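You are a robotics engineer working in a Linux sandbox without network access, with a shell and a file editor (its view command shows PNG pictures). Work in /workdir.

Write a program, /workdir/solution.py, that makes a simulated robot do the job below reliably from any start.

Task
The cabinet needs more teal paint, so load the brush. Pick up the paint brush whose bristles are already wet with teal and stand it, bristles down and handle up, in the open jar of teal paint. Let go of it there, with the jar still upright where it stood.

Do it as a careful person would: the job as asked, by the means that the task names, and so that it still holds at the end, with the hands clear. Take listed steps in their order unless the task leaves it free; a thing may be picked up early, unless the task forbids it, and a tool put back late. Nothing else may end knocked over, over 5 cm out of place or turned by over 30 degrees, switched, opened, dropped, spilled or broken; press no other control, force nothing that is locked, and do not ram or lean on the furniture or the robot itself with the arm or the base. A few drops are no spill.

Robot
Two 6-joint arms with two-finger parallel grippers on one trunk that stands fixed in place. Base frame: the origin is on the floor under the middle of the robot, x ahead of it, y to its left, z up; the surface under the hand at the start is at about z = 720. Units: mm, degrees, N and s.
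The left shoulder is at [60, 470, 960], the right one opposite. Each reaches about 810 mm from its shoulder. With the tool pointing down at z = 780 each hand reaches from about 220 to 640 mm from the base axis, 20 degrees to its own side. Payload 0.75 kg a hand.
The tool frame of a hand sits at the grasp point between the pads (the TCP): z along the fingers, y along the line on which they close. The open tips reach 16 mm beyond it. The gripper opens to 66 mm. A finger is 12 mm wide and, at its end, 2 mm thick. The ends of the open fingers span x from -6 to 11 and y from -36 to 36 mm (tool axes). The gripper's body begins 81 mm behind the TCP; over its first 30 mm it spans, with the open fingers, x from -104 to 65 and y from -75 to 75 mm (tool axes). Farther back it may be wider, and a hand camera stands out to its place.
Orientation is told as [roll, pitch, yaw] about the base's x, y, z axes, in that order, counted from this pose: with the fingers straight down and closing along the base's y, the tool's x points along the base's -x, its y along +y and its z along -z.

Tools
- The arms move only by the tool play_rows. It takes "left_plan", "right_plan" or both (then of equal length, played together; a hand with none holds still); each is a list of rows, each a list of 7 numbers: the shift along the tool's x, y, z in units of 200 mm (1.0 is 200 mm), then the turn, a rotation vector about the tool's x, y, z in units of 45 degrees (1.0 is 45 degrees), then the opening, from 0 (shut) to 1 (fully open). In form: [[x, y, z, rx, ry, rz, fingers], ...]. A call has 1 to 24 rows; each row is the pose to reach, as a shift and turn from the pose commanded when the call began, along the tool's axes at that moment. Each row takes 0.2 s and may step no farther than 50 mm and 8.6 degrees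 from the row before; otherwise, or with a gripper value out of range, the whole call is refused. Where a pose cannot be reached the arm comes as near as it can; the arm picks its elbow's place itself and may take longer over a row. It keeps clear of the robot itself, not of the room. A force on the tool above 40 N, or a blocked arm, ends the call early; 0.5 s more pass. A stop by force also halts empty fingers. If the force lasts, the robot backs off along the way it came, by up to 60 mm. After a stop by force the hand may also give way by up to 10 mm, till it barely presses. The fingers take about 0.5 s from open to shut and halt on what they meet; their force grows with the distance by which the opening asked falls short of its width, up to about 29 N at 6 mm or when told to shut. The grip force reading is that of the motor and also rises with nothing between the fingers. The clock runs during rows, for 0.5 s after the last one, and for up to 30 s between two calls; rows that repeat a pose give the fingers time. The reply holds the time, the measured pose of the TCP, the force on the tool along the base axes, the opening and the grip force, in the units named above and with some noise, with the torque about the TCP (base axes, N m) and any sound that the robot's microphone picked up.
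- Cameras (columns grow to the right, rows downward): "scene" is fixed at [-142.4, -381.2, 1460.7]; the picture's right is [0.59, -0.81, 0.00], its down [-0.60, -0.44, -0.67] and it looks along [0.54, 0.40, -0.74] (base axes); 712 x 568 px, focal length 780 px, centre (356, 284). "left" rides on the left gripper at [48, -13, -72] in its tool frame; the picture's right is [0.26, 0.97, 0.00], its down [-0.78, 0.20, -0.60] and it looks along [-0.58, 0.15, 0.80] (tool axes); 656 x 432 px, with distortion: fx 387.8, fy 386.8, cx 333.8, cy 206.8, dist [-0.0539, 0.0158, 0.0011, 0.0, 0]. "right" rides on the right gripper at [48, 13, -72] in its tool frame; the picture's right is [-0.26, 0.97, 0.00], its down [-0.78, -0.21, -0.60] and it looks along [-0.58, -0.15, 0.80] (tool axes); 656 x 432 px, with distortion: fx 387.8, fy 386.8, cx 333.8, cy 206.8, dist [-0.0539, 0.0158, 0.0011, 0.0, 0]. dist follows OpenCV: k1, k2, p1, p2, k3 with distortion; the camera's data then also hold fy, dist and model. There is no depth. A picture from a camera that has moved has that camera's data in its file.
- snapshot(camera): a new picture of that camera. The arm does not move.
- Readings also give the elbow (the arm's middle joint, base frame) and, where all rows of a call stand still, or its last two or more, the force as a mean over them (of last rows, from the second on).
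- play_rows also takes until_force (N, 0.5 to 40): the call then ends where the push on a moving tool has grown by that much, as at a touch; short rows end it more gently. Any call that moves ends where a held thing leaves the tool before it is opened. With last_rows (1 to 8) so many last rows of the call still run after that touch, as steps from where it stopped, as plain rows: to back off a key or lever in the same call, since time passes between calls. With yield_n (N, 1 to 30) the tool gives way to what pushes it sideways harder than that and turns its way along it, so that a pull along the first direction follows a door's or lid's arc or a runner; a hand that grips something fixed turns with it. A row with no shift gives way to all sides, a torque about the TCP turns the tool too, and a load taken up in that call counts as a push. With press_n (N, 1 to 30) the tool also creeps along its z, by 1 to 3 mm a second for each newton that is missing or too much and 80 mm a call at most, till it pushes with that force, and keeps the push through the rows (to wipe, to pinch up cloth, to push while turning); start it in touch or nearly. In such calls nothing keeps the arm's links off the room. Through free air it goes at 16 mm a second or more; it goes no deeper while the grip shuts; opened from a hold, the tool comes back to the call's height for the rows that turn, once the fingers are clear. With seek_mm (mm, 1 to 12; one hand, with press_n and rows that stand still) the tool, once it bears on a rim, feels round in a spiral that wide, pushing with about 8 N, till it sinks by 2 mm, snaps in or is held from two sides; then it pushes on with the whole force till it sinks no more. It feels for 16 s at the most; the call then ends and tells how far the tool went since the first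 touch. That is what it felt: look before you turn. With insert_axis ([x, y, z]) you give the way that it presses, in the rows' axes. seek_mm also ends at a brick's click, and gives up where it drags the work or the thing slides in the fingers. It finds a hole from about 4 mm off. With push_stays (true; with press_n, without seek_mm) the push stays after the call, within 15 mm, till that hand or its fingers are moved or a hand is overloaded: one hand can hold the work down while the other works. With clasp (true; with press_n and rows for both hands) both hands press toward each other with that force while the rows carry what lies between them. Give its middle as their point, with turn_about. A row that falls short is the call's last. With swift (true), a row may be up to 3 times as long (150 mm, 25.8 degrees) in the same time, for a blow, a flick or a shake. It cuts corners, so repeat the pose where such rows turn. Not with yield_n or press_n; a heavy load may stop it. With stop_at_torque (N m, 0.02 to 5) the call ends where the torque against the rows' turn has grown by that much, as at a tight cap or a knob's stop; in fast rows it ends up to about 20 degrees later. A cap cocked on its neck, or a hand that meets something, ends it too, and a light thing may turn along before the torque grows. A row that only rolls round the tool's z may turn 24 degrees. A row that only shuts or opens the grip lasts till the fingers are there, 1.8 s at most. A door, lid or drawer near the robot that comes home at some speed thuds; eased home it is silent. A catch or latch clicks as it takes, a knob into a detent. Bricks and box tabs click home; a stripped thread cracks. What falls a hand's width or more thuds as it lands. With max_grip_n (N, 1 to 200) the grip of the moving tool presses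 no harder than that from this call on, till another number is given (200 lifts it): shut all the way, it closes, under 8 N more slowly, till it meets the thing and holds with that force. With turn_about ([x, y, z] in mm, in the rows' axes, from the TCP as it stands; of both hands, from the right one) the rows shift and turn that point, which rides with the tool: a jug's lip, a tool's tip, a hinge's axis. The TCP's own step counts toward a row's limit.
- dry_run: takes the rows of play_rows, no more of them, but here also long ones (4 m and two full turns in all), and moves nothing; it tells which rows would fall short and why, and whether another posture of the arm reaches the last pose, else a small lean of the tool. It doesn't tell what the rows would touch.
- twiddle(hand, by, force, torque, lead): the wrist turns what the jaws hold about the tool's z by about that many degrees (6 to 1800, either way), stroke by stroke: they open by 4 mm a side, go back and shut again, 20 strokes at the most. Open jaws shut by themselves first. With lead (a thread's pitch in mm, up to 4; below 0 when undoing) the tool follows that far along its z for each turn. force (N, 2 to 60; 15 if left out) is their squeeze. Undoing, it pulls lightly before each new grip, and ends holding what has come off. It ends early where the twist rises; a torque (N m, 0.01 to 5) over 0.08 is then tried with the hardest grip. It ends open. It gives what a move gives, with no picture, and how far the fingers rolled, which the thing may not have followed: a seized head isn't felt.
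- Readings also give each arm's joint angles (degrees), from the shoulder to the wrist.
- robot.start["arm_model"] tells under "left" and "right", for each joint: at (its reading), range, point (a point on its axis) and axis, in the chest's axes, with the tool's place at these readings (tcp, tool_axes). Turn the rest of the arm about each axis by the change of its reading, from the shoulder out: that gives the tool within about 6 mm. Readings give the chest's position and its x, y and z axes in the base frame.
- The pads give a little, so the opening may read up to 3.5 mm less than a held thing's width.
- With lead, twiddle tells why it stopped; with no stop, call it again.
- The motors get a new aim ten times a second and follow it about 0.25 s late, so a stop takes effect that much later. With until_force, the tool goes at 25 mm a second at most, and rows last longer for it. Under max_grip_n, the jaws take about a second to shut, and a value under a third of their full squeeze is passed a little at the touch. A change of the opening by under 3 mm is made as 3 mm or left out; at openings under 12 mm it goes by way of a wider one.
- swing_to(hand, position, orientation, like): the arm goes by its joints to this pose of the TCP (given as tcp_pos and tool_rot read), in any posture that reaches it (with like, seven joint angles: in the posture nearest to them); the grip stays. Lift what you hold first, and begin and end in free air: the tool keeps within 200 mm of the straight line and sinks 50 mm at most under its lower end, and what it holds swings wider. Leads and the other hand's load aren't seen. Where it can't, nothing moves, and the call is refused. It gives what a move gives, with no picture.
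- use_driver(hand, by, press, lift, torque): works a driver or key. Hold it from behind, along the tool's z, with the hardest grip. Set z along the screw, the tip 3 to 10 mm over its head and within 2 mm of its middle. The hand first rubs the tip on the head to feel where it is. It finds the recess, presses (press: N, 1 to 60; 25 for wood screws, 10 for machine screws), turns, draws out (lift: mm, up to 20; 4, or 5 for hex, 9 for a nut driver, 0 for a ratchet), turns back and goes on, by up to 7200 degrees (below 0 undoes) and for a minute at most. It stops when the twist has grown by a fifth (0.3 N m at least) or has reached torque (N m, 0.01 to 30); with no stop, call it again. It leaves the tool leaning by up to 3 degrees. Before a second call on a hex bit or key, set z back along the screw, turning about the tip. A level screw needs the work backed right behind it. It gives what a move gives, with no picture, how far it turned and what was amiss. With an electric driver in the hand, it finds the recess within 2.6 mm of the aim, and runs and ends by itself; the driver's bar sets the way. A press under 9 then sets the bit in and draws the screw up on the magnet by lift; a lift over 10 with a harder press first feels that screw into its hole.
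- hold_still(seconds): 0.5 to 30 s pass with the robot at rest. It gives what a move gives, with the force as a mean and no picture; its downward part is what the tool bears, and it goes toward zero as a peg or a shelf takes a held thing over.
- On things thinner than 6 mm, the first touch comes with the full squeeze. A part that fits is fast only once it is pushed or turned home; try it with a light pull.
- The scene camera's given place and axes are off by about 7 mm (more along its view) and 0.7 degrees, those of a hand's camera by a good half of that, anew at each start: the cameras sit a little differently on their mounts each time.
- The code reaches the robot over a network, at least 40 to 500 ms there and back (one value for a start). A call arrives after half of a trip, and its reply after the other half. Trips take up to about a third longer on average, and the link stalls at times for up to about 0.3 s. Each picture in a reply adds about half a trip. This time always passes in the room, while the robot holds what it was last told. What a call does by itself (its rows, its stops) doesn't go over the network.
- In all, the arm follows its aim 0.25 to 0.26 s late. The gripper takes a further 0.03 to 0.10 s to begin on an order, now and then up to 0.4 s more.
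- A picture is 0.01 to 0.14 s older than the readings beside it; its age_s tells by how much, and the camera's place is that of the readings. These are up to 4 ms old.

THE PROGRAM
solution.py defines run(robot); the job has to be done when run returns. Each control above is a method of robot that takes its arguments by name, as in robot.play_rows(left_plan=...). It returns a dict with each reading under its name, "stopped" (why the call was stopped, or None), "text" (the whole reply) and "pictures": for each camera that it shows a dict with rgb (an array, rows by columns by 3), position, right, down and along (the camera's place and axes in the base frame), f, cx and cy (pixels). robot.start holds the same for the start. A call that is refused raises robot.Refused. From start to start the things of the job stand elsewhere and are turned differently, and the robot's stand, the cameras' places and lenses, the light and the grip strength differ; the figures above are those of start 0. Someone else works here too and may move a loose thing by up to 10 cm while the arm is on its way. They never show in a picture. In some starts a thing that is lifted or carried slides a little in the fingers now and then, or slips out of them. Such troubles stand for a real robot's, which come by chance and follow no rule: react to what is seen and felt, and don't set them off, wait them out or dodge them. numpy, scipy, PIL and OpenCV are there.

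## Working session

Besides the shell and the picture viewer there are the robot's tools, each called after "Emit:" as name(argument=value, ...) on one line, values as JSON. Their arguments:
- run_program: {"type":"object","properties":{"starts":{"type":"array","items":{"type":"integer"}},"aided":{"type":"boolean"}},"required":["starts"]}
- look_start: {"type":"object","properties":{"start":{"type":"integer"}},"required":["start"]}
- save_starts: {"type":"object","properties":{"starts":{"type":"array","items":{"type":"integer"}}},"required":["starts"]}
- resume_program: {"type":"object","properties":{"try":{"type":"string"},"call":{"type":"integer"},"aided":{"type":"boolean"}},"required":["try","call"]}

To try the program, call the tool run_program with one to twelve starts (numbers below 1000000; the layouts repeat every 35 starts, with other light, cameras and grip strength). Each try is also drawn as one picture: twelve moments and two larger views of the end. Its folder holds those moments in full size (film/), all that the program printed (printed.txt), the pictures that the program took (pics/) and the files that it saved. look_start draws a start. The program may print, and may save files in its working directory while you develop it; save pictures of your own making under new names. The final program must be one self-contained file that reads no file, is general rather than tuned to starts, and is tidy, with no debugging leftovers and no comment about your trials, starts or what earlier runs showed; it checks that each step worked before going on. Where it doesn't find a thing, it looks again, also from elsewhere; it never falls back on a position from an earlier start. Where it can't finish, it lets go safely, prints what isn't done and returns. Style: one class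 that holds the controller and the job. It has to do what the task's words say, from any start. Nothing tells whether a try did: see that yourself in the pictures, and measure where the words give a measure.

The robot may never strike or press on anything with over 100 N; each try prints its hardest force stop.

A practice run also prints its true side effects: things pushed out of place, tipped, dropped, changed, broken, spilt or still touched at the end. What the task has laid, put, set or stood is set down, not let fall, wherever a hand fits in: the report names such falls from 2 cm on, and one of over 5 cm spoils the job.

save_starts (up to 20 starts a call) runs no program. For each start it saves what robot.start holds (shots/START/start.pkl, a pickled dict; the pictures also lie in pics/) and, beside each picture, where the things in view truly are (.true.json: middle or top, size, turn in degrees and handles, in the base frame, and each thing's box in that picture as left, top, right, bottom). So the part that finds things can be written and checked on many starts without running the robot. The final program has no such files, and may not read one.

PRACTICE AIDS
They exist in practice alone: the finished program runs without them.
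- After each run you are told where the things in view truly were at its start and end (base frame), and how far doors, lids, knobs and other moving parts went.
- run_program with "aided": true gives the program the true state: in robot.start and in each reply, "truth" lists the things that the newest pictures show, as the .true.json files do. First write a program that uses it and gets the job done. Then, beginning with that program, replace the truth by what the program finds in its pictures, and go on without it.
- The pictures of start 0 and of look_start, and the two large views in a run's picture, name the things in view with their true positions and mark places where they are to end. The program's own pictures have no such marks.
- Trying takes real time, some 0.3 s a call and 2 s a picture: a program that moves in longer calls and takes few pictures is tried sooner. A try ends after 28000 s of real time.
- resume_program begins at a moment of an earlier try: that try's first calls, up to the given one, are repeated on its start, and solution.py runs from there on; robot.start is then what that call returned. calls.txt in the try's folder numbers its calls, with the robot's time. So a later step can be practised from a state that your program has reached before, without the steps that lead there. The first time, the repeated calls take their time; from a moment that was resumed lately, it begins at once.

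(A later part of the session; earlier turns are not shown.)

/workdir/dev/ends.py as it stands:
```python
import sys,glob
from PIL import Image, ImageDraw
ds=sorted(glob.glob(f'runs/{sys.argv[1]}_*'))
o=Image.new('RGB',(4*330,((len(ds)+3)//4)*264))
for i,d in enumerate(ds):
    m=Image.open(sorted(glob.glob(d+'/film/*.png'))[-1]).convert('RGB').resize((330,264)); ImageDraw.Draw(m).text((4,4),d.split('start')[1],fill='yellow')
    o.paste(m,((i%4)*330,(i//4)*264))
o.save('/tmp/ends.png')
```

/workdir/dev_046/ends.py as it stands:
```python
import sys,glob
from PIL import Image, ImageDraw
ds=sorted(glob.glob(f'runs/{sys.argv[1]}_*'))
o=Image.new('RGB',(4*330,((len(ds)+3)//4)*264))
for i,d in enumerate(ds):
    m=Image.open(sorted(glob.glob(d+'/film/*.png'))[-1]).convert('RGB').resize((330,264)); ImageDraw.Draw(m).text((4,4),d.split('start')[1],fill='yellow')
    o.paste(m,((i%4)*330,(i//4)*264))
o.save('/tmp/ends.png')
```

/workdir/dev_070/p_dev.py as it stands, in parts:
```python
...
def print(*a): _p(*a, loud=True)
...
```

View /tmp/ends.png

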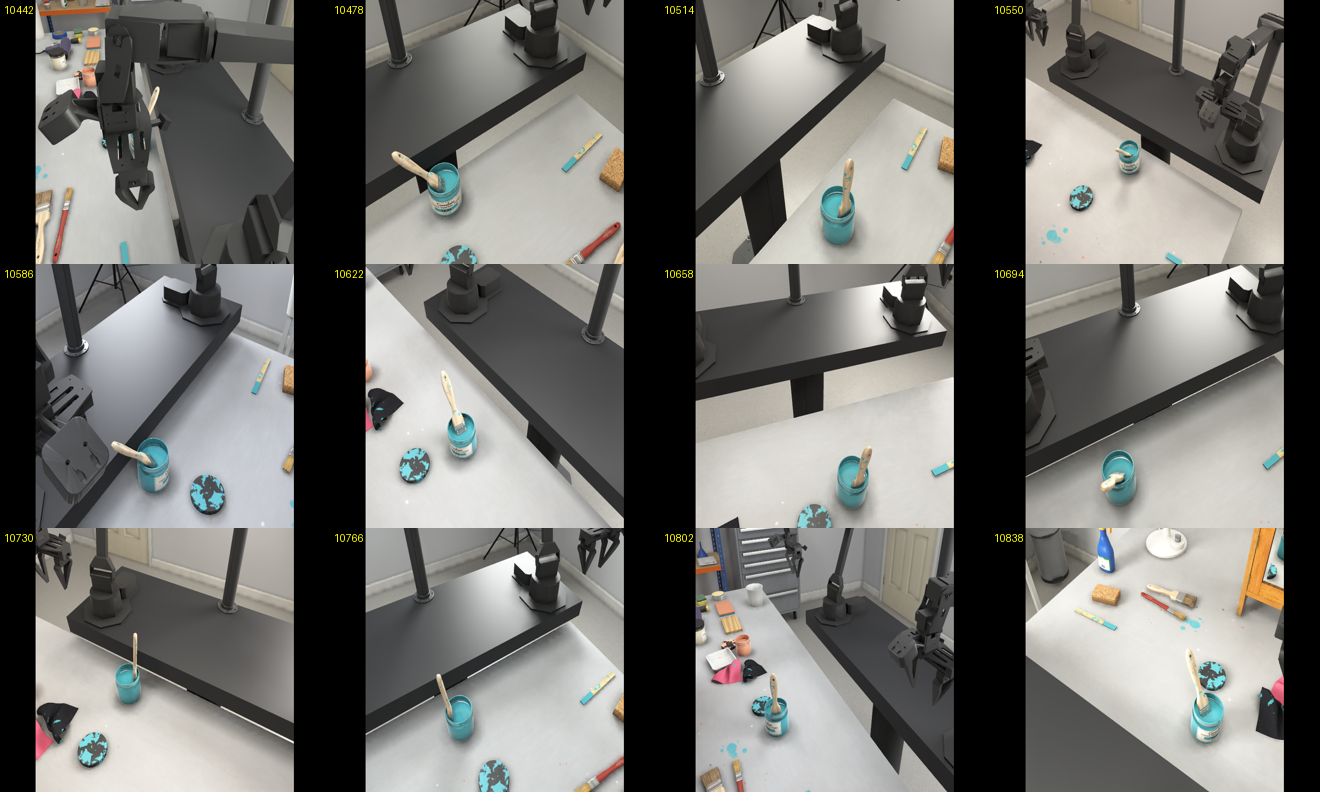

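View /workdir/runs/070_start10694/film.png

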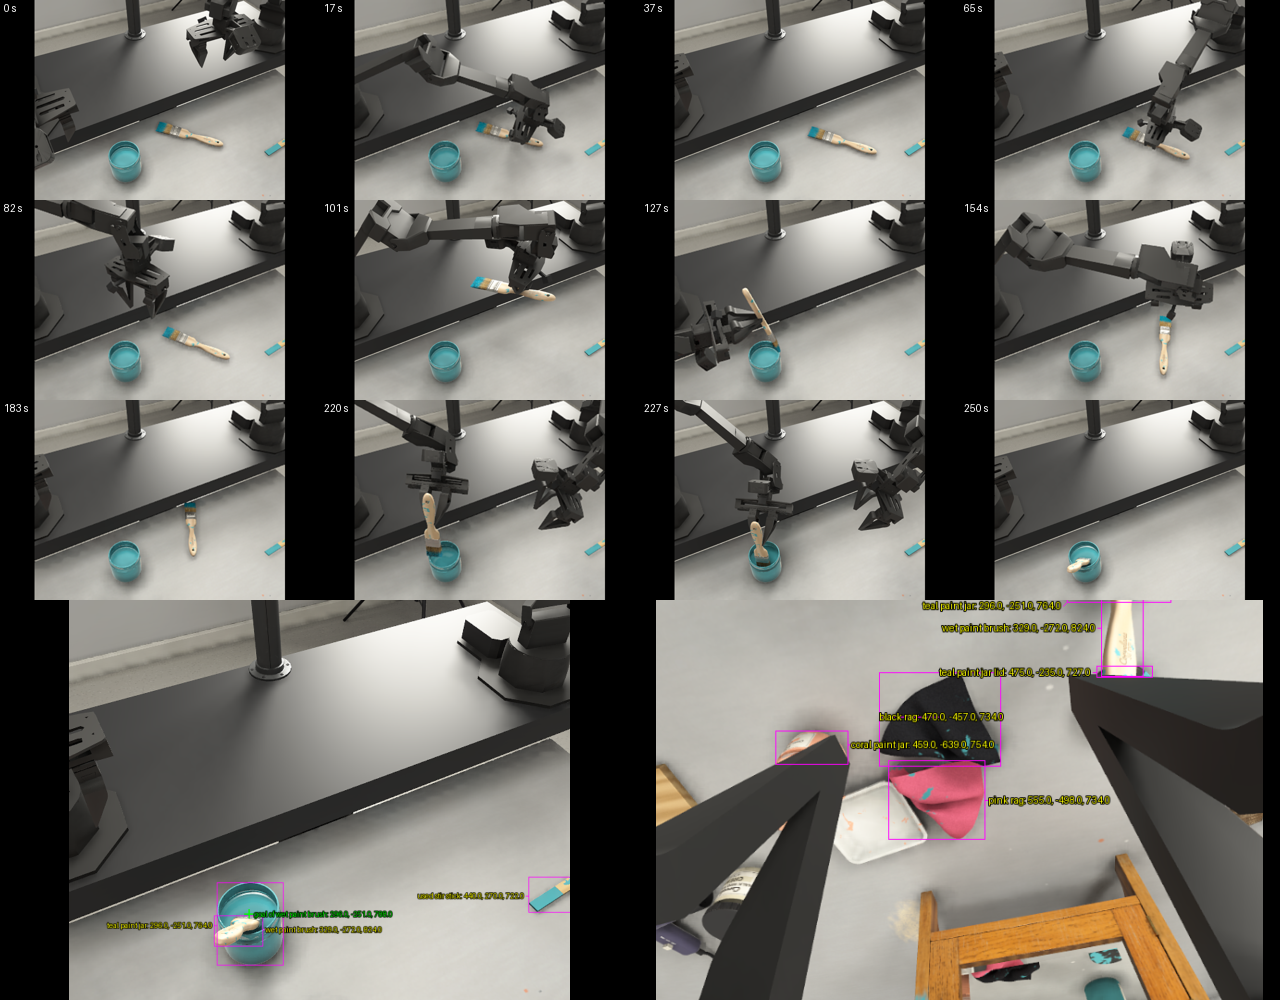

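View /workdir/runs/070_start10586/film.png

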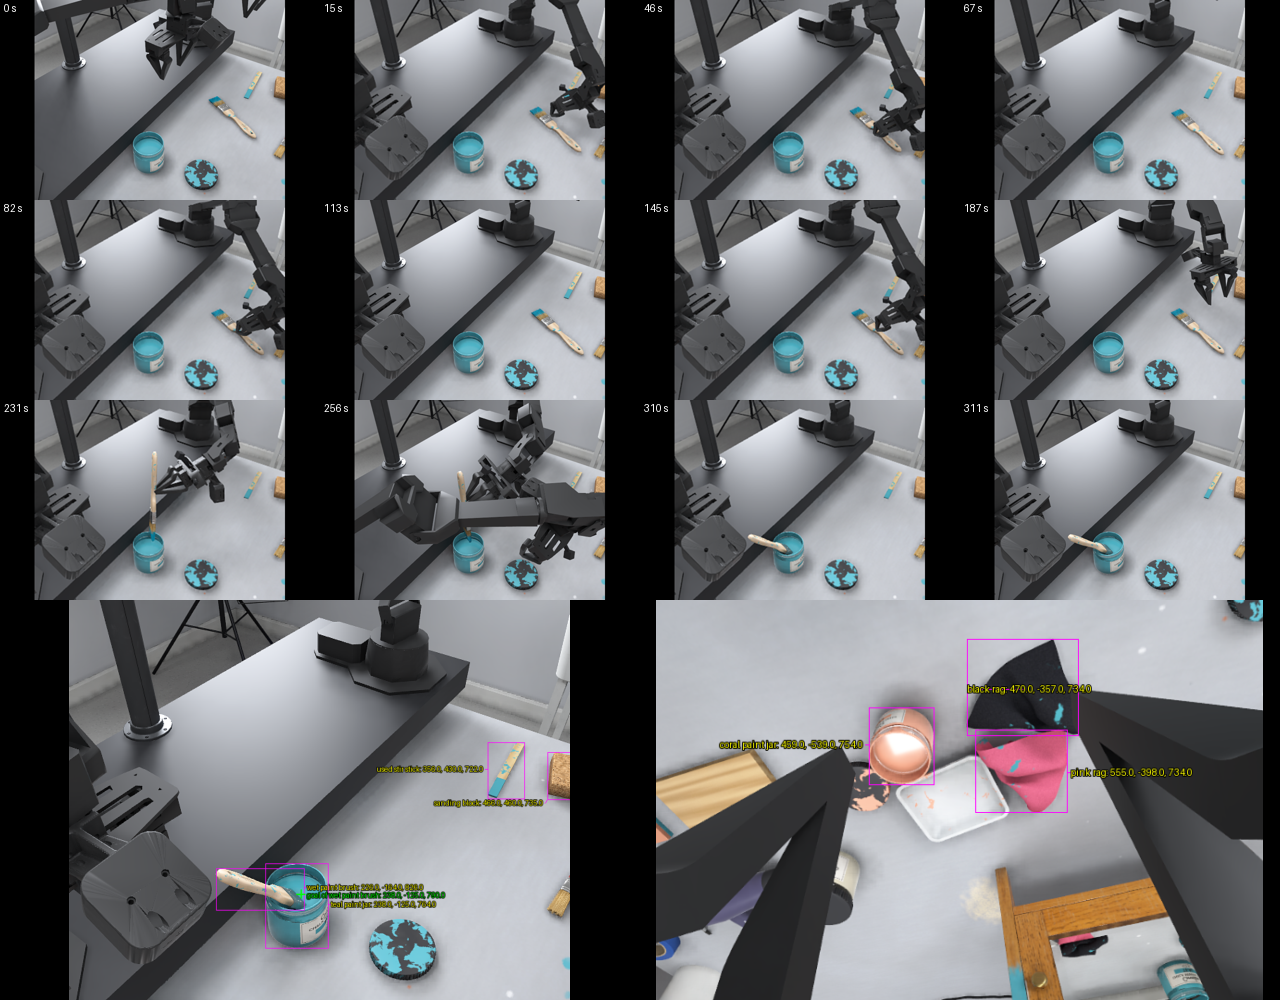

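```bash
cd /workdir; awk '{printf "%s:%s%s ", $1,$2,($4=="snapshot"?"S":"")}' runs/070_start10586/calls.txt; echo; echo;  awk '{printf "%s:%s%s ", $1,$2,($4=="snapshot"?"S":"")}' runs/070_start10694/calls.txt; echo; cat dev/slips.py | head -30
```

```text
1:0.3S 2:6.3 3:9.0 4:9.4S 5:10.4S 6:12.9 7:13.3S 8:15.1 9:15.5S 10:18.4 11:19.9 12:21.5 13:25.0 14:25.5S 15:32.0 16:32.4S 17:33.3S 18:35.6 19:36.0S 20:37.8 21:38.2S 22:39.8 23:40.9 24:42.0 25:43.2 26:44.3 27:45.6 28:46.8 29:47.9 30:49.0 31:50.1 32:51.3 33:53.2 34:56.5 35:58.3 36:60.0 37:61.7 38:63.2 39:67.0 40:67.4S 41:73.9 42:74.3S 43:75.2S 44:77.6 45:78.0S 46:79.8 47:80.2S 48:82.2 49:83.4 50:84.5 51:85.7 52:86.8 53:87.9 54:89.0 55:90.2 56:91.3 57:92.4 58:93.6 59:94.8 60:95.9 61:97.1 62:99.1 63:101.6 64:103.3 65:105.8 66:107.6 67:109.1 68:112.9 69:113.3S 70:120.0 71:124.3 72:124.8S 73:131.5 74:135.2 75:135.7S 76:136.5S 77:138.9 78:139.3S 79:141.1 80:142.3 81:143.4 82:144.6 83:145.0S 84:146.5 85:147.6 86:148.8 87:149.9 88:151.0 89:152.2 90:153.3 91:154.4 92:155.5 93:156.7 94:157.8 95:158.9 96:160.8 97:163.3 98:165.1 99:167.4 100:169.1 101:170.7 102:174.7 103:175.1S 104:182.0 105:186.1 106:186.6S 107:187.4S 108:190.8 109:191.2S 110:193.1 111:194.2 112:195.4 113:195.8S 114:197.8 115:199.0 116:200.3 117:201.4 118:202.7 119:203.9 120:205.0 121:206.2 122:207.6 123:208.8 124:209.9 125:211.2 126:212.4 127:214.3 128:218.6 129:219.0S 130:219.8S 131:226.2 132:231.4 133:233.1 134:237.9 135:238.3S 136:244.6 137:245.0S 138:245.9S 139:248.8 140:249.9 141:250.3S 142:251.0S 143:253.1 144:254.4 145:254.8S 146:255.5S 147:258.3 148:259.4 149:260.5 150:261.6 151:262.1S 152:262.8S 153:265.4 154:266.5 155:266.9S 156:267.7S 157:270.3 158:270.7S 159:271.5S 160:273.6 161:274.8 162:275.9 163:277.2 164:277.7S 165:278.4S 166:280.6 167:281.7 168:282.8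 169:284.0 170:285.1 171:286.8 172:288.5 173:290.7 174:292.4 175:292.8S 176:293.6S 177:300.2 178:301.3 179:306.7 180:309.8 181:310.2S 

1:0.1S 2:6.7 3:11.1 4:11.1S 5:11.4S 6:13.3 7:13.4S 8:14.6 9:14.7S 10:15.7 11:16.6 12:17.5 13:18.2 14:19.0 15:19.7 16:20.5 17:21.2 18:21.9 19:22.7 20:24.6 21:27.8 22:29.0 23:30.3 24:31.5 25:32.8 26:37.2 27:37.2S 28:47.8 29:47.9S 30:48.2S 31:50.0 32:50.1S 33:51.3 34:51.3S 35:52.8 36:53.6 37:54.3 38:55.1 39:56.0 40:56.8 41:57.5 42:58.3 43:59.0 44:59.8 45:60.5 46:61.2 47:62.8 48:65.0 49:66.4 50:68.8 51:70.2 52:71.3 53:75.7 54:75.8S 55:81.9 56:86.1 57:86.1S 58:86.5S 59:88.5 60:88.5S 61:89.9 62:90.0S 63:91.4 64:92.2 65:93.0 66:93.9 67:94.6 68:95.8 69:97.4 70:101.2 71:101.2S 72:101.5S 73:106.0 74:109.6 75:111.7 76:116.7 77:116.7S 78:120.1 79:120.1S 80:120.5S 81:122.7 82:127.4 83:127.5S 84:127.7S 85:134.1 86:138.4 87:141.8 88:142.5 89:143.3 90:144.0 91:144.8 92:145.5 93:146.3 94:147.0 95:147.8 96:149.1 97:150.5 98:152.8 99:154.2 100:155.3 101:156.4 102:161.4 103:163.0 104:163.0S 105:170.5 106:170.5S 107:170.9S 108:172.6 109:172.7S 110:173.8 111:173.9S 112:175.3 113:177.4 114:178.6 115:183.1 116:183.2S 117:191.1 118:191.1S 119:191.4S 120:193.1 121:193.2S 122:194.4 123:194.5S 124:196.0 125:196.8 126:197.6 127:198.3 128:199.0 129:200.0 130:200.7 131:201.5 132:202.2 133:203.0 134:204.5 135:208.7 136:208.7S 137:208.9S 138:213.1 139:217.5 140:217.5S 141:219.8 142:219.9S 143:220.3S 144:222.3 145:222.4S 146:222.6S 147:224.8 148:224.8S 149:225.0S 150:227.1 151:227.1S 152:227.3S 153:229.3 154:229.4S 155:229.6S 156:231.1 157:231.8 158:232.6 159:233.3 160:234.1 161:234.8 162:236.0 163:237.3 164:239.1 165:240.4 166:240.4S 167:240.6S 168:246.1 169:249.6 170:249.7S 
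import pickle,sys,numpy as np
for d in sys.argv[1:]:
    P,arms=pickle.load(open(d+'/plays.pkl','rb'))
    for h,tw,b,a,holder in P:
        if 8<b[h+'_opening']<40 and a[h+'_opening']<12 or a['stopped']:
            print(d,h,b['time'],a['time'],len(tw),b[h+'_tcp_pos'],a[h+'_tcp_pos'],b[h+'_tool_rot'],a[h+'_opening'],a['stopped'],[l for l in a['text'].split('\n') if not l.startswith(('left_','right_','time','chest'))])
```

```bash
cd /workdir; cat > solution.py <<'E'
import numpy as np
from scipy.spatial.transform import Rotation
def show(t, s): print(t, s['left_tcp_pos'], s['left_tool_rot'], s['left_force'], s['left_opening'], s['left_grasp_force'], (s['stopped'] or '')[:90])
def run(robot):
    s = robot.start; show('start', s)
    robot.snapshot(camera='left')
    R = Rotation.from_euler('xyz', s['left_tool_rot'], degrees=True).as_matrix() @ np.diag([-1., 1, -1])
    up = np.array([0, 0, 1.]) @ R
    for n in (1, 2, 4):
        s = robot.play_rows(left_plan=[[*(20 * (k + 1) * up / 200), 0, 0, 0, 0] for k in range(n)]); show('lift', s)
    robot.snapshot(camera='left')
E
```

```text
(no output)
```

Emit:
resume_program(try="070_start10586", call=33)

```text
start 10586: the program ran to its end; ended at 59 s after 5 calls; force stops 0; side effects: none; picture: runs/071_start10586/film.png
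truly, at the start (base frame, mm): wet paint brush middle [366.0, 200.0, 727.0], turned 155.0 degrees; teal paint jar middle [238.0, -124.0, 764.0], turned 117.0 degrees; teal paint jar lid middle [391.0, -75.0, 727.0], turned -90.0 degrees; used stir stick middle [356.0, 430.0, 722.0], turned -85.0 degrees; narrow paint brush middle [558.0, 232.0, 725.0], turned -94.0 degrees; sanding block middle [466.0, 460.0, 735.0], turned -75.0 degrees
truly, at the end (base frame, mm): wet paint brush middle [416.0, 146.0, 727.0], turned 158.0 degrees; teal paint jar middle [238.0, -124.0, 764.0], turned 117.0 degrees; narrow paint brush middle [558.0, 232.0, 725.0], turned -94.0 degrees; teal paint jar lid middle [391.0, -75.0, 727.0], turned -90.0 degrees; used stir stick middle [356.0, 430.0, 722.0], turned -85.0 degrees; coral paint jar middle [459.0, -539.0, 754.0], turned -50.0 degrees; black rag middle [470.0, -357.0, 734.0], its own corners [[495.0, -351.0, 721.0], [501.0, -296.0, 721.0], [393.0, -324.0, 721.0], [474.0, -455.0, 721.0]], 42% lying open; pink rag middle [555.0, -398.0, 734.0], its own corners [[552.0, -424.0, 721.0], [498.0, -435.0, 721.0], [516.0, -324.0, 721.0], [654.0, -393.0, 721.0]], 42% lying open
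truly, parts that move: water mister trigger turns from 0 (shut) to 20 (open) degrees: -0 at the start, -0 to -0 on the way, -0 at the end
start [421.2, 143.3, 731.3] [0.1, 20.6, -22.0] [10.6, -5.9, 4.0] 15.5 32.8 
lift [414.5, 146.0, 733.3] [0.4, 22.5, -22.0] [17.8, -14.9, -10.8] 15.5 32.7 
lift [412.1, 146.5, 769.3] [0.7, 23.4, -22.0] [0.8, 0.1, -8.4] 15.3 33.3 
lift [414.6, 145.0, 848.2] [0.7, 23.1, -22.1] [3.3, -2.4, 1.7] 0.0 25.3 stopped in row 4 (left hand): the held thing left the tool; the commanded pose is now the
```

Emit:
resume_program(try="070_start10586", call=62)

```text
start 10586: the program ran to its end; ended at 104 s after 5 calls; force stops 2, the hardest at 40 N; side effects: none; picture: runs/072_start10586/film.png
truly, at the start (base frame, mm): wet paint brush middle [366.0, 200.0, 727.0], turned 155.0 degrees; teal paint jar middle [238.0, -124.0, 764.0], turned 117.0 degrees; teal paint jar lid middle [391.0, -75.0, 727.0], turned -90.0 degrees; used stir stick middle [356.0, 430.0, 722.0], turned -85.0 degrees; narrow paint brush middle [558.0, 232.0, 725.0], turned -94.0 degrees; sanding block middle [466.0, 460.0, 735.0], turned -75.0 degrees
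truly, at the end (base frame, mm): wet paint brush middle [397.0, 158.0, 727.0], turned 161.0 degrees; teal paint jar middle [238.0, -124.0, 764.0], turned 117.0 degrees; narrow paint brush middle [558.0, 232.0, 725.0], turned -94.0 degrees; teal paint jar lid middle [391.0, -75.0, 727.0], turned -90.0 degrees; used stir stick middle [356.0, 430.0, 722.0], turned -85.0 degrees; sanding block middle [466.0, 460.0, 735.0], turned -75.0 degrees; coral paint jar middle [459.0, -539.0, 754.0], turned -50.0 degrees; black rag middle [470.0, -357.0, 734.0], its own corners [[495.0, -351.0, 721.0], [501.0, -296.0, 721.0], [393.0, -324.0, 721.0], [474.0, -455.0, 721.0]], 42% lying open; pink rag middle [555.0, -398.0, 734.0], its own corners [[552.0, -424.0, 721.0], [498.0, -435.0, 721.0], [516.0, -324.0, 721.0], [654.0, -393.0, 721.0]], 42% lying open
start [450.5, 133.0, 732.3] [0.5, 18.4, -18.8] [-9.2, 8.2, 6.8] 22.3 32.8 
lift [445.9, 136.5, 734.8] [1.1, 20.1, -18.7] [-1.4, 0.4, -5.8] 22.3 32.7 
lift [445.4, 137.1, 768.8] [1.1, 20.4, -19.0] [14.7, -12.6, -7.9] 23.7 0.0 
lift [445.2, 137.2, 773.0] [1.2, 20.5, -19.0] [14.2, -10.9, -0.8] 0.0 25.5 stopped in row 1 (left hand): the held thing left the tool; the commanded pose is now the
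```

Emit:
resume_program(try="070_start10586", call=96)

```text
start 10586: the program ran to its end; ended at 165 s after 5 calls; force stops 1, the hardest at 40 N; side effects: none; picture: runs/073_start10586/film.png
truly, at the start (base frame, mm): wet paint brush middle [366.0, 200.0, 727.0], turned 155.0 degrees; teal paint jar middle [238.0, -124.0, 764.0], turned 117.0 degrees; teal paint jar lid middle [391.0, -75.0, 727.0], turned -90.0 degrees; used stir stick middle [356.0, 430.0, 722.0], turned -85.0 degrees; narrow paint brush middle [558.0, 232.0, 725.0], turned -94.0 degrees; sanding block middle [466.0, 460.0, 735.0], turned -75.0 degrees
truly, at the end (base frame, mm): wet paint brush middle [409.0, 151.0, 727.0], turned 158.0 degrees; teal paint jar middle [238.0, -124.0, 764.0], turned 117.0 degrees; teal paint jar lid middle [391.0, -75.0, 727.0], turned -90.0 degrees; narrow paint brush middle [558.0, 232.0, 725.0], turned -94.0 degrees; wide paint brush middle [627.0, 232.0, 728.0], turned -82.0 degrees; coral paint jar middle [459.0, -539.0, 754.0], turned -50.0 degrees; black rag middle [470.0, -357.0, 734.0], its own corners [[495.0, -351.0, 721.0], [501.0, -296.0, 721.0], [393.0, -324.0, 721.0], [474.0, -455.0, 721.0]], 42% lying open; pink rag middle [555.0, -398.0, 734.0], its own corners [[552.0, -424.0, 721.0], [498.0, -435.0, 721.0], [516.0, -324.0, 721.0], [654.0, -393.0, 721.0]], 42% lying open; used stir stick middle [356.0, 430.0, 722.0], turned -85.0 degrees; sanding block middle [466.0, 460.0, 735.0], turned -75.0 degrees
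start [426.0, 91.6, 866.2] [2.5, 11.9, -72.3] [0.8, -0.9, -1.6] 0.0 25.6 
lift [423.8, 94.0, 876.7] [1.9, 13.1, -72.3] [-3.2, 2.9, -8.1] 0.0 25.5 
lift [423.9, 93.2, 915.2] [1.7, 13.4, -72.4] [0.0, -0.1, -7.9] 0.0 26.1 
lift [424.9, 92.4, 1002.6] [2.6, 11.2, -72.2] [-8.4, 9.4, -1.3] 0.0 25.9
```

Emit:
resume_program(try="070_start10586", call=127)

```text
start 10586: the program ran to its end; ended at 215 s after 5 calls; force stops 1, the hardest at 40 N; side effects: none; picture: runs/074_start10586/film.png
truly, at the start (base frame, mm): wet paint brush middle [366.0, 200.0, 727.0], turned 155.0 degrees; teal paint jar middle [238.0, -124.0, 764.0], turned 117.0 degrees; teal paint jar lid middle [391.0, -75.0, 727.0], turned -90.0 degrees; used stir stick middle [356.0, 430.0, 722.0], turned -85.0 degrees; narrow paint brush middle [558.0, 232.0, 725.0], turned -94.0 degrees; sanding block middle [466.0, 460.0, 735.0], turned -75.0 degrees
truly, at the end (base frame, mm): wet paint brush middle [409.0, 151.0, 727.0], turned 158.0 degrees; teal paint jar middle [238.0, -124.0, 764.0], turned 117.0 degrees; teal paint jar lid middle [391.0, -75.0, 727.0], turned -90.0 degrees; narrow paint brush middle [558.0, 232.0, 725.0], turned -94.0 degrees; coral paint jar middle [459.0, -539.0, 754.0], turned -50.0 degrees; black rag middle [470.0, -357.0, 734.0], its own corners [[495.0, -351.0, 721.0], [501.0, -296.0, 721.0], [393.0, -324.0, 721.0], [474.0, -455.0, 721.0]], 42% lying open; used stir stick middle [356.0, 430.0, 722.0], turned -85.0 degrees; sanding block middle [466.0, 460.0, 735.0], turned -75.0 degrees; pink rag middle [555.0, -398.0, 734.0], its own corners [[552.0, -424.0, 721.0], [498.0, -435.0, 721.0], [516.0, -324.0, 721.0], [654.0, -393.0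, 721.0]], 42% lying open
start [403.6, 108.2, 882.4] [9.6, -22.9, 141.1] [-1.0, 0.6, 1.7] 0.0 24.7 
lift [402.5, 109.6, 895.7] [9.7, -23.6, 140.5] [-13.3, 10.1, -5.5] 0.0 24.6 
lift [402.5, 109.9, 936.5] [10.4, -23.2, 139.2] [-14.2, 12.5, -5.6] 0.0 25.2 
lift [405.2, 106.2, 975.7] [10.7, -20.7, 139.7] [15.5, -14.0, 5.6] 0.0 0.0 stopped in row 4 (left hand): the force on the tool passed its limit at 40 N (the readings
```

```bash
cd /workdir; cp solution.py dev/x_probe.py; cp final_e.py solution.py; ls runs/07[1-4]*/pics | grep png
```

```text
043_left.png
048_left.png
081_left.png
086_left.png
125_left.png
130_left.png
162_left.png
167_left.png
```

```bash
cd /workdir; python3 - <<'E'
import cv2,glob,numpy as np
fs=['runs/071_start10586/pics/043_left.png']+sorted(glob.glob('runs/061_start10334/pics/*left.png'))[-1:]
ims=[]
for f in fs:
    im=cv2.imread(f); im=cv2.resize(im,(656,432)); cv2.putText(im,f[5:],(5,420),0,0.6,(0,0,255),2); ims.append(im)
cv2.imwrite('/tmp/m.png',np.hstack(ims))
E
```

```text
(no output)
```

View /tmp/m.png

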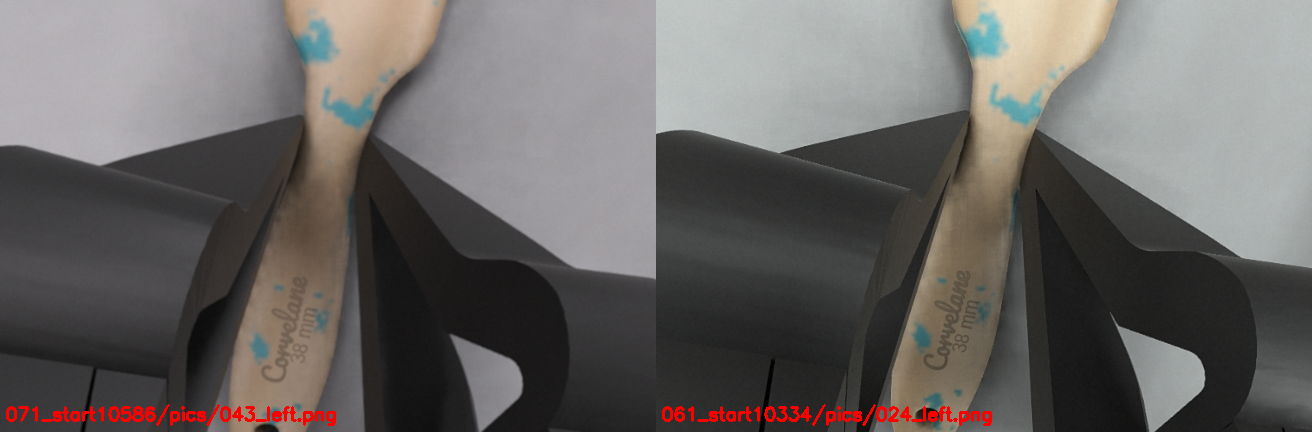

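```bash
cd /workdir; md5sum solution.py final_e.py
```

```text
78667de400741ca4d2806c77f5c82c7f  solution.py
78667de400741ca4d2806c77f5c82c7f  final_e.py
```

Emit:
run_program(starts=[10874,10910,10946,10982,11018,11054,11090,11126,11162,11198,11234,11270])

```text
start 10874: the program ran to its end; ended at 107 s after 60 calls; force stops 0; side effects: none; picture: runs/075_start10874/film.png
truly, at the start (base frame, mm): wet paint brush middle [359.0, 158.0, 727.0], turned 144.0 degrees; teal paint jar middle [265.0, -43.0, 764.0], turned 74.0 degrees; teal paint jar lid middle [475.0, -97.0, 727.0], turned -90.0 degrees
truly, at the end (base frame, mm): wet paint brush middle [242.0, -62.0, 838.0], turned 41.0 degrees; teal paint jar middle [265.0, -43.0, 764.0], turned 74.0 degrees; used stir stick middle [440.0, 408.0, 722.0], turned -85.0 degrees; black rag middle [470.0, -457.0, 734.0], its own corners [[495.0, -451.0, 721.0], [501.0, -396.0, 721.0], [393.0, -424.0, 721.0], [474.0, -555.0, 721.0]], 42% lying open; sanding block middle [550.0, 438.0, 735.0], turned -75.0 degrees; coral paint jar middle [459.0, -639.0, 754.0], turned -50.0 degrees; pink rag middle [555.0, -498.0, 734.0], its own corners [[552.0, -524.0, 721.0], [498.0, -535.0, 721.0], [516.0, -424.0, 721.0], [654.0, -493.0, 721.0]], 42% lying open
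truly, parts that move: water mister trigger turns from 0 (shut) to 20 (open) degrees: -0 at the start, -0 to -0 on the way, -0 at the end; mirror door turns from 0 (shut) to 120 (open) degrees: 0 at the start, 0 to 0 on the way, 0 at the end
Done: the brush stands in the jar.

start 10910: the program ran to its end; ended at 92 s after 62 calls; force stops 0; side effects: none; picture: runs/075_start10910/film.png
truly, at the start (base frame, mm): wet paint brush middle [384.0, 63.0, 727.0], turned 37.0 degrees; teal paint jar middle [343.0, -134.0, 764.0], turned -91.0 degrees; teal paint jar lid middle [527.0, -125.0, 727.0], turned -90.0 degrees; black rag middle [470.0, -407.0, 734.0], its own corners [[495.0, -401.0, 721.0], [501.0, -346.0, 721.0], [393.0, -374.0, 721.0], [474.0, -505.0, 721.0]], 42% lying open; used stir stick middle [492.0, 380.0, 722.0], turned -85.0 degrees
truly, at the end (base frame, mm): wet paint brush middle [325.0, -100.0, 822.0], turned -62.0 degrees; teal paint jar middle [343.0, -134.0, 764.0], turned -91.0 degrees; black rag middle [470.0, -407.0, 734.0], its own corners [[495.0, -401.0, 721.0], [501.0, -346.0, 721.0], [393.0, -374.0, 721.0], [474.0, -505.0, 721.0]], 42% lying open; coral paint jar middle [459.0, -589.0, 754.0], turned -50.0 degrees; used stir stick middle [492.0, 380.0, 722.0], turned -85.0 degrees; pink rag middle [555.0, -448.0, 734.0], its own corners [[552.0, -474.0, 721.0], [498.0, -485.0, 721.0], [516.0, -374.0, 721.0], [654.0, -443.0, 721.0]], 42% lying open
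Done: the brush stands in the jar.

start 10946: the program ran to its end; ended at 155 s after 99 calls; force stops 0; side effects: none; picture: runs/075_start10946/film.png
truly, at the start (base frame, mm): wet paint brush middle [248.0, 177.0, 727.0], turned -66.0 degrees; teal paint jar middle [307.0, -43.0, 764.0], turned -135.0 degrees; teal paint jar lid middle [475.0, -70.0, 727.0], turned -90.0 degrees; used stir stick middle [440.0, 435.0, 722.0], turned -85.0 degrees; water mister trigger middle [690.0, 419.0, 900.0], turned to -0.0 degrees (shut 0.0, open 20.0)
truly, at the end (base frame, mm): wet paint brush middle [293.0, -69.0, 838.0], turned 63.0 degrees; teal paint jar middle [307.0, -43.0, 764.0], turned -135.0 degrees; used stir stick middle [440.0, 435.0, 722.0], turned -85.0 degrees; black rag middle [470.0, -407.0, 734.0], its own corners [[495.0, -401.0, 721.0], [501.0, -346.0, 721.0], [393.0, -374.0, 721.0], [474.0, -505.0, 721.0]], 42% lying open; coral paint jar middle [459.0, -589.0, 754.0], turned -50.0 degrees; pink rag middle [555.0, -448.0, 734.0], its own corners [[552.0, -474.0, 721.0], [498.0, -485.0, 721.0], [516.0, -374.0, 721.0], [654.0, -443.0, 721.0]], 42% lying open
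truly, parts that move: water mister trigger turns from 0 (shut) to 20 (open) degrees: -0 at the start, -0 to -0 on the way, -0 at the end; mirror door turns from 0 (shut) to 120 (open) degrees: 0 at the start, 0 to 0 on the way, 0 at the end
Setback: the brush slipped out of the fingers.
Setback: the brush slipped out of the fingers.
Done: the brush stands in the jar.

start 10982: the program ran to its end; ended at 85 s after 60 calls; force stops 0; side effects: none; picture: runs/075_start10982/film.png
truly, at the start (base frame, mm): wet paint brush middle [364.0, 120.0, 727.0], turned -106.0 degrees; teal paint jar middle [350.0, -126.0, 764.0], turned -138.0 degrees; teal paint jar lid middle [575.0, -155.0, 727.0], turned -90.0 degrees; black rag middle [570.0, -407.0, 734.0], its own corners [[595.0, -401.0, 721.0], [601.0, -346.0, 721.0], [493.0, -374.0, 721.0], [574.0, -505.0, 721.0]], 42% lying open
truly, at the end (base frame, mm): wet paint brush middle [376.0, -143.0, 838.0], turned 147.0 degrees; teal paint jar middle [350.0, -126.0, 764.0], turned -138.0 degrees; black rag middle [570.0, -407.0, 734.0], its own corners [[595.0, -401.0, 721.0], [601.0, -346.0, 721.0], [493.0, -374.0, 721.0], [574.0, -505.0, 721.0]], 42% lying open; coral paint jar middle [559.0, -589.0, 754.0], turned -50.0 degrees
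truly, parts that move: mirror door turns from 0 (shut) to 120 (open) degrees: 0 at the start, 0 to 0 on the way, 0 at the end
Done: the brush stands in the jar.

start 11018: the program ran to its end; ended at 110 s after 69 calls; force stops 0; side effects: none; picture: runs/075_start11018/film.png
truly, at the start (base frame, mm): wet paint brush middle [412.0, 121.0, 727.0], turned -140.0 degrees; teal paint jar middle [461.0, -87.0, 764.0], turned -140.0 degrees; used stir stick middle [640.0, 435.0, 722.0], turned -85.0 degrees
truly, at the end (base frame, mm): wet paint brush middle [487.0, -102.0, 838.0], turned 151.0 degrees; teal paint jar middle [461.0, -87.0, 764.0], turned -139.0 degrees
truly, parts that move: mirror door turns from 0 (shut) to 120 (open) degrees: 0 at the start, 0 to 0 on the way, 0 at the end
Setback: the brush is not under the hand.
Done: the brush stands in the jar.

start 11054: the program ran to its end; ended at 92 s after 68 calls; force stops 0; side effects: none; picture: runs/075_start11054/film.png
truly, at the start (base frame, mm): wet paint brush middle [310.0, 10.0, 727.0], turned -83.0 degrees; teal paint jar middle [343.0, -214.0, 764.0], turned -158.0 degrees; used stir stick middle [490.0, 288.0, 722.0], turned -85.0 degrees; teal paint jar lid middle [525.0, -217.0, 727.0], turned -90.0 degrees; narrow paint brush middle [692.0, 90.0, 725.0], turned -94.0 degrees; black rag middle [520.0, -407.0, 734.0], its own corners [[545.0, -401.0, 721.0], [551.0, -346.0, 721.0], [443.0, -374.0, 721.0], [524.0, -505.0, 721.0]], 42% lying open
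truly, at the end (base frame, mm): wet paint brush middle [327.0, -190.0, 838.0], turned -58.0 degrees; teal paint jar middle [343.0, -214.0, 764.0], turned -158.0 degrees; black rag middle [520.0, -407.0, 734.0], its own corners [[545.0, -401.0, 721.0], [551.0, -346.0, 721.0], [443.0, -374.0, 721.0], [524.0, -505.0, 721.0]], 42% lying open; coral paint jar middle [509.0, -589.0, 754.0], turned -50.0 degrees
Done: the brush stands in the jar.

start 11090: the program ran to its end; ended at 102 s after 60 calls; force stops 0; side effects: none; picture: runs/075_start11090/film.png
truly, at the start (base frame, mm): wet paint brush middle [462.0, 235.0, 727.0], turned 168.0 degrees; teal paint jar middle [366.0, -25.0, 764.0], turned 171.0 degrees; teal paint jar lid middle [532.0, -125.0, 727.0], turned -90.0 degrees; used stir stick middle [497.0, 380.0, 722.0], turned -85.0 degrees; water mister trigger middle [690.0, 419.0, 900.0], turned to -0.0 degrees (shut 0.0, open 20.0); sanding block middle [607.0, 410.0, 735.0], turned -75.0 degrees
truly, at the end (base frame, mm): wet paint brush middle [394.0, -26.0, 838.0], turned -180.0 degrees; teal paint jar middle [366.0, -25.0, 764.0], turned 171.0 degrees; black rag middle [470.0, -407.0, 734.0], its own corners [[495.0, -401.0, 721.0], [501.0, -346.0, 721.0], [393.0, -374.0, 721.0], [474.0, -505.0, 721.0]], 42% lying open; used stir stick middle [497.0, 380.0, 722.0], turned -85.0 degrees; coral paint jar middle [459.0, -589.0, 754.0], turned -50.0 degrees; water mister trigger middle [690.0, 419.0, 900.0], turned to -0.0 degrees (shut 0.0, open 20.0); pink rag middle [556.0, -448.0, 734.0], its own corners [[552.0, -473.0, 721.0], [498.0, -485.0, 721.0], [516.0, -374.0, 721.0], [654.0, -443.0, 721.0]], 42%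 lying open
truly, parts that move: water mister trigger turns from 0 (shut) to 20 (open) degrees: -0 at the start, -0 to -0 on the way, -0 at the end; mirror door turns from 0 (shut) to 120 (open) degrees: 0 at the start, 0 to 0 on the way, 0 at the end
Done: the brush stands in the jar.

start 11126: the program ran to its end; ended at 175 s after 121 calls; force stops 0; side effects: none; picture: runs/075_start11126/film.png
truly, at the start (base frame, mm): wet paint brush middle [296.0, 144.0, 727.0], turned 72.0 degrees; teal paint jar middle [274.0, -202.0, 764.0], turned -14.0 degrees; teal paint jar lid middle [475.0, -134.0, 727.0], turned -90.0 degrees; black rag middle [470.0, -357.0, 734.0], its own corners [[495.0, -351.0, 721.0], [501.0, -296.0, 721.0], [393.0, -324.0, 721.0], [474.0, -455.0, 721.0]], 42% lying open; used stir stick middle [440.0, 371.0, 722.0], turned -85.0 degrees; narrow paint brush middle [642.0, 173.0, 725.0], turned -94.0 degrees; pink rag middle [555.0, -398.0, 734.0], its own corners [[552.0, -424.0, 721.0], [498.0, -435.0, 721.0], [516.0, -324.0, 721.0], [654.0, -393.0, 721.0]], 42% lying open
truly, at the end (base frame, mm): wet paint brush middle [294.0, -223.0, 838.0], turned 131.0 degrees; teal paint jar middle [274.0, -202.0, 764.0], turned -14.0 degrees; used stir stick middle [440.0, 371.0, 722.0], turned -85.0 degrees; coral paint jar middle [459.0, -539.0, 754.0], turned -50.0 degrees; black rag middle [470.0, -357.0, 734.0], its own corners [[495.0, -351.0, 721.0], [501.0, -296.0, 721.0], [393.0, -324.0, 721.0], [474.0, -455.0, 721.0]], 42% lying open; pink rag middle [555.0, -398.0, 734.0], its own corners [[552.0, -424.0, 721.0], [498.0, -435.0, 721.0], [516.0, -324.0, 721.0], [654.0, -393.0, 721.0]], 42% lying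 open
truly, parts that move: water mister trigger turns from 0 (shut) to 20 (open) degrees: -0 at the start, -0 to -0 on the way, -0 at the end
Setback: the brush slipped out of the fingers.
Setback: the brush slipped out of the fingers.
Done: the brush stands in the jar.

start 11162: the program ran to its end; ended at 95 s after 63 calls; force stops 0; side effects: none; picture: runs/075_start11162/film.png
truly, at the start (base frame, mm): wet paint brush middle [311.0, 222.0, 727.0], turned 136.0 degrees; teal paint jar middle [386.0, 31.0, 764.0], turned -35.0 degrees; teal paint jar lid middle [533.0, 139.0, 727.0], turned -45.0 degrees; black rag middle [655.0, 10.0, 734.0], its own corners [[669.0, 32.0, 721.0], [634.0, 75.0, 721.0], [578.0, -22.0, 721.0], [728.0, -57.0, 721.0]], 42% lying open; narrow paint brush middle [434.0, 474.0, 725.0], turned -49.0 degrees; used stir stick middle [151.0, 471.0, 722.0], turned -40.0 degrees; wide paint brush middle [483.0, 522.0, 728.0], turned -37.0 degrees; sanding block middle [208.0, 570.0, 735.0], turned -30.0 degrees
truly, at the end (base frame, mm): wet paint brush middle [416.0, 36.0, 838.0], turned -171.0 degrees; teal paint jar middle [386.0, 31.0, 764.0], turned -36.0 degrees; narrow paint brush middle [434.0, 474.0, 725.0], turned -49.0 degrees; used stir stick middle [151.0, 471.0, 722.0], turned -40.0 degrees; wide paint brush middle [483.0, 522.0, 728.0], turned -37.0 degrees
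Done: the brush stands in the jar.

start 11198: the program ran to its end; ended at 148 s after 116 calls; force stops 0; side effects: none; picture: runs/075_start11198/film.png
truly, at the start (base frame, mm): wet paint brush middle [250.0, 183.0, 727.0], turned -10.0 degrees; teal paint jar middle [366.0, -79.0, 764.0], turned 91.0 degrees; teal paint jar lid middle [475.0, -38.0, 727.0], turned -90.0 degrees; water mister trigger middle [690.0, 419.0, 900.0], turned to -0.0 degrees (shut 0.0, open 20.0); used stir stick middle [440.0, 467.0, 722.0], turned -85.0 degrees; narrow paint brush middle [642.0, 269.0, 725.0], turned -94.0 degrees
truly, at the end (base frame, mm): wet paint brush middle [359.0, -117.0, 823.0], turned 79.0 degrees; teal paint jar middle [366.0, -79.0, 764.0], turned 91.0 degrees; black rag middle [470.0, -407.0, 734.0], its own corners [[495.0, -401.0, 721.0], [501.0, -346.0, 721.0], [393.0, -374.0, 721.0], [474.0, -505.0, 721.0]], 42% lying open; used stir stick middle [440.0, 467.0, 722.0], turned -85.0 degrees; coral paint jar middle [459.0, -589.0, 754.0], turned -50.0 degrees; pink rag middle [555.0, -448.0, 734.0], its own corners [[552.0, -474.0, 721.0], [498.0, -485.0, 721.0], [516.0, -374.0, 721.0], [654.0, -443.0, 721.0]], 42% lying open; sanding block middle [550.0, 497.0, 735.0], turned -75.0 degrees
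truly, parts that move: water mister trigger turns from 0 (shut) to 20 (open) degrees: -0 at the start, -0 to -0 on the way, -0 at the end
Moving the brush to where it can be taken by its neck.
Setback: the brush slipped out of the fingers.
Done: the brush stands in the jar.

start 11234: the program ran to its end; ended at 150 s after 90 calls; force stops 0; side effects: none; picture: runs/075_start11234/film.png
truly, at the start (base frame, mm): wet paint brush middle [373.0, 105.0, 727.0], turned -156.0 degrees; teal paint jar middle [349.0, -96.0, 764.0], turned -77.0 degrees; used stir stick middle [485.0, 380.0, 722.0], turned -85.0 degrees; narrow paint brush middle [687.0, 182.0, 725.0], turned -94.0 degrees; water mister trigger middle [690.0, 419.0, 900.0], turned to -0.0 degrees (shut 0.0, open 20.0); sanding block middle [595.0, 410.0, 735.0], turned -75.0 degrees; teal paint jar lid middle [520.0, -125.0, 727.0], turned -90.0 degrees
truly, at the end (base frame, mm): wet paint brush middle [314.0, -96.0, 818.0], turned -3.0 degrees; teal paint jar middle [350.0, -97.0, 764.0], turned -76.0 degrees; black rag middle [470.0, -407.0, 734.0], its own corners [[495.0, -401.0, 721.0], [501.0, -346.0, 721.0], [393.0, -374.0, 721.0], [474.0, -505.0, 721.0]], 42% lying open; coral paint jar middle [459.0, -589.0, 754.0], turned -50.0 degrees; used stir stick middle [485.0, 380.0, 722.0], turned -85.0 degrees; pink rag middle [556.0, -448.0, 734.0], its own corners [[552.0, -473.0, 721.0], [498.0, -485.0, 721.0], [516.0, -374.0, 721.0], [654.0, -443.0, 721.0]], 42% lying open
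truly, parts that move: water mister trigger turns from 0 (shut) to 20 (open) degrees: -0 at the start, -0 to -0 on the way, -0 at the end; mirror door turns from 0 (shut) to 120 (open) degrees: 0 at the start, 0 to 0 on the way, 0 at the end
Setback: the brush slipped out of the fingers.
Done: the brush stands in the jar.

start 11270: the program ran to its end; ended at 165 s after 95 calls; force stops 0; side effects: none; picture: runs/075_start11270/film.png
truly, at the start (base frame, mm): wet paint brush middle [369.0, -6.0, 727.0], turned 30.0 degrees; teal paint jar middle [306.0, -229.0, 764.0], turned 160.0 degrees; used stir stick middle [440.0, 193.0, 722.0], turned -85.0 degrees; teal paint jar lid middle [475.0, -312.0, 727.0], turned -90.0 degrees; black rag middle [470.0, -457.0, 734.0], its own corners [[495.0, -451.0, 721.0], [501.0, -396.0, 721.0], [393.0, -424.0, 721.0], [474.0, -555.0, 721.0]], 42% lying open; sanding block middle [550.0, 223.0, 735.0], turned -75.0 degrees; narrow paint brush middle [642.0, -5.0, 725.0], turned -94.0 degrees; pink rag middle [555.0, -498.0, 734.0], its own corners [[552.0, -524.0, 721.0], [498.0, -535.0, 721.0], [516.0, -424.0, 721.0], [654.0, -493.0, 721.0]], 42% lying open; mirror door middle [779.0, -398.0, 971.0], turned to 0.0 degrees (shut 0.0, open 120.0); coral paint jar middle [459.0, -639.0, 754.0], turned -50.0 degrees
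truly, at the end (base frame, mm): wet paint brush middle [268.0, -219.0, 822.0], turned -16.0 degrees; teal paint jar middle [306.0, -229.0, 764.0], turned 161.0 degrees; black rag middle [470.0, -457.0, 734.0], its own corners [[495.0, -451.0, 721.0], [501.0, -396.0, 721.0], [393.0, -424.0, 721.0], [474.0, -555.0, 721.0]], 42% lying open; teal paint jar lid middle [475.0, -312.0, 727.0], turned -90.0 degrees; coral paint jar middle [459.0, -639.0, 754.0], turned -50.0 degrees; pink rag middle [555.0, -498.0, 734.0], its own corners [[552.0, -524.0, 721.0], [498.0, -535.0, 721.0], [516.0, -424.0, 721.0], [654.0, -493.0, 721.0]], 42% lying open
truly, parts that move: mirror door turns from 0 (shut) to 120 (open) degrees: 0 at the start, 0 to 0 on the way, 0 at the end
Setback: the brush slipped out of the fingers.
Done: the brush stands in the jar.
```

```bash
cd /workdir; python3 dev/ends.py 075
```

```text
(no output)
```

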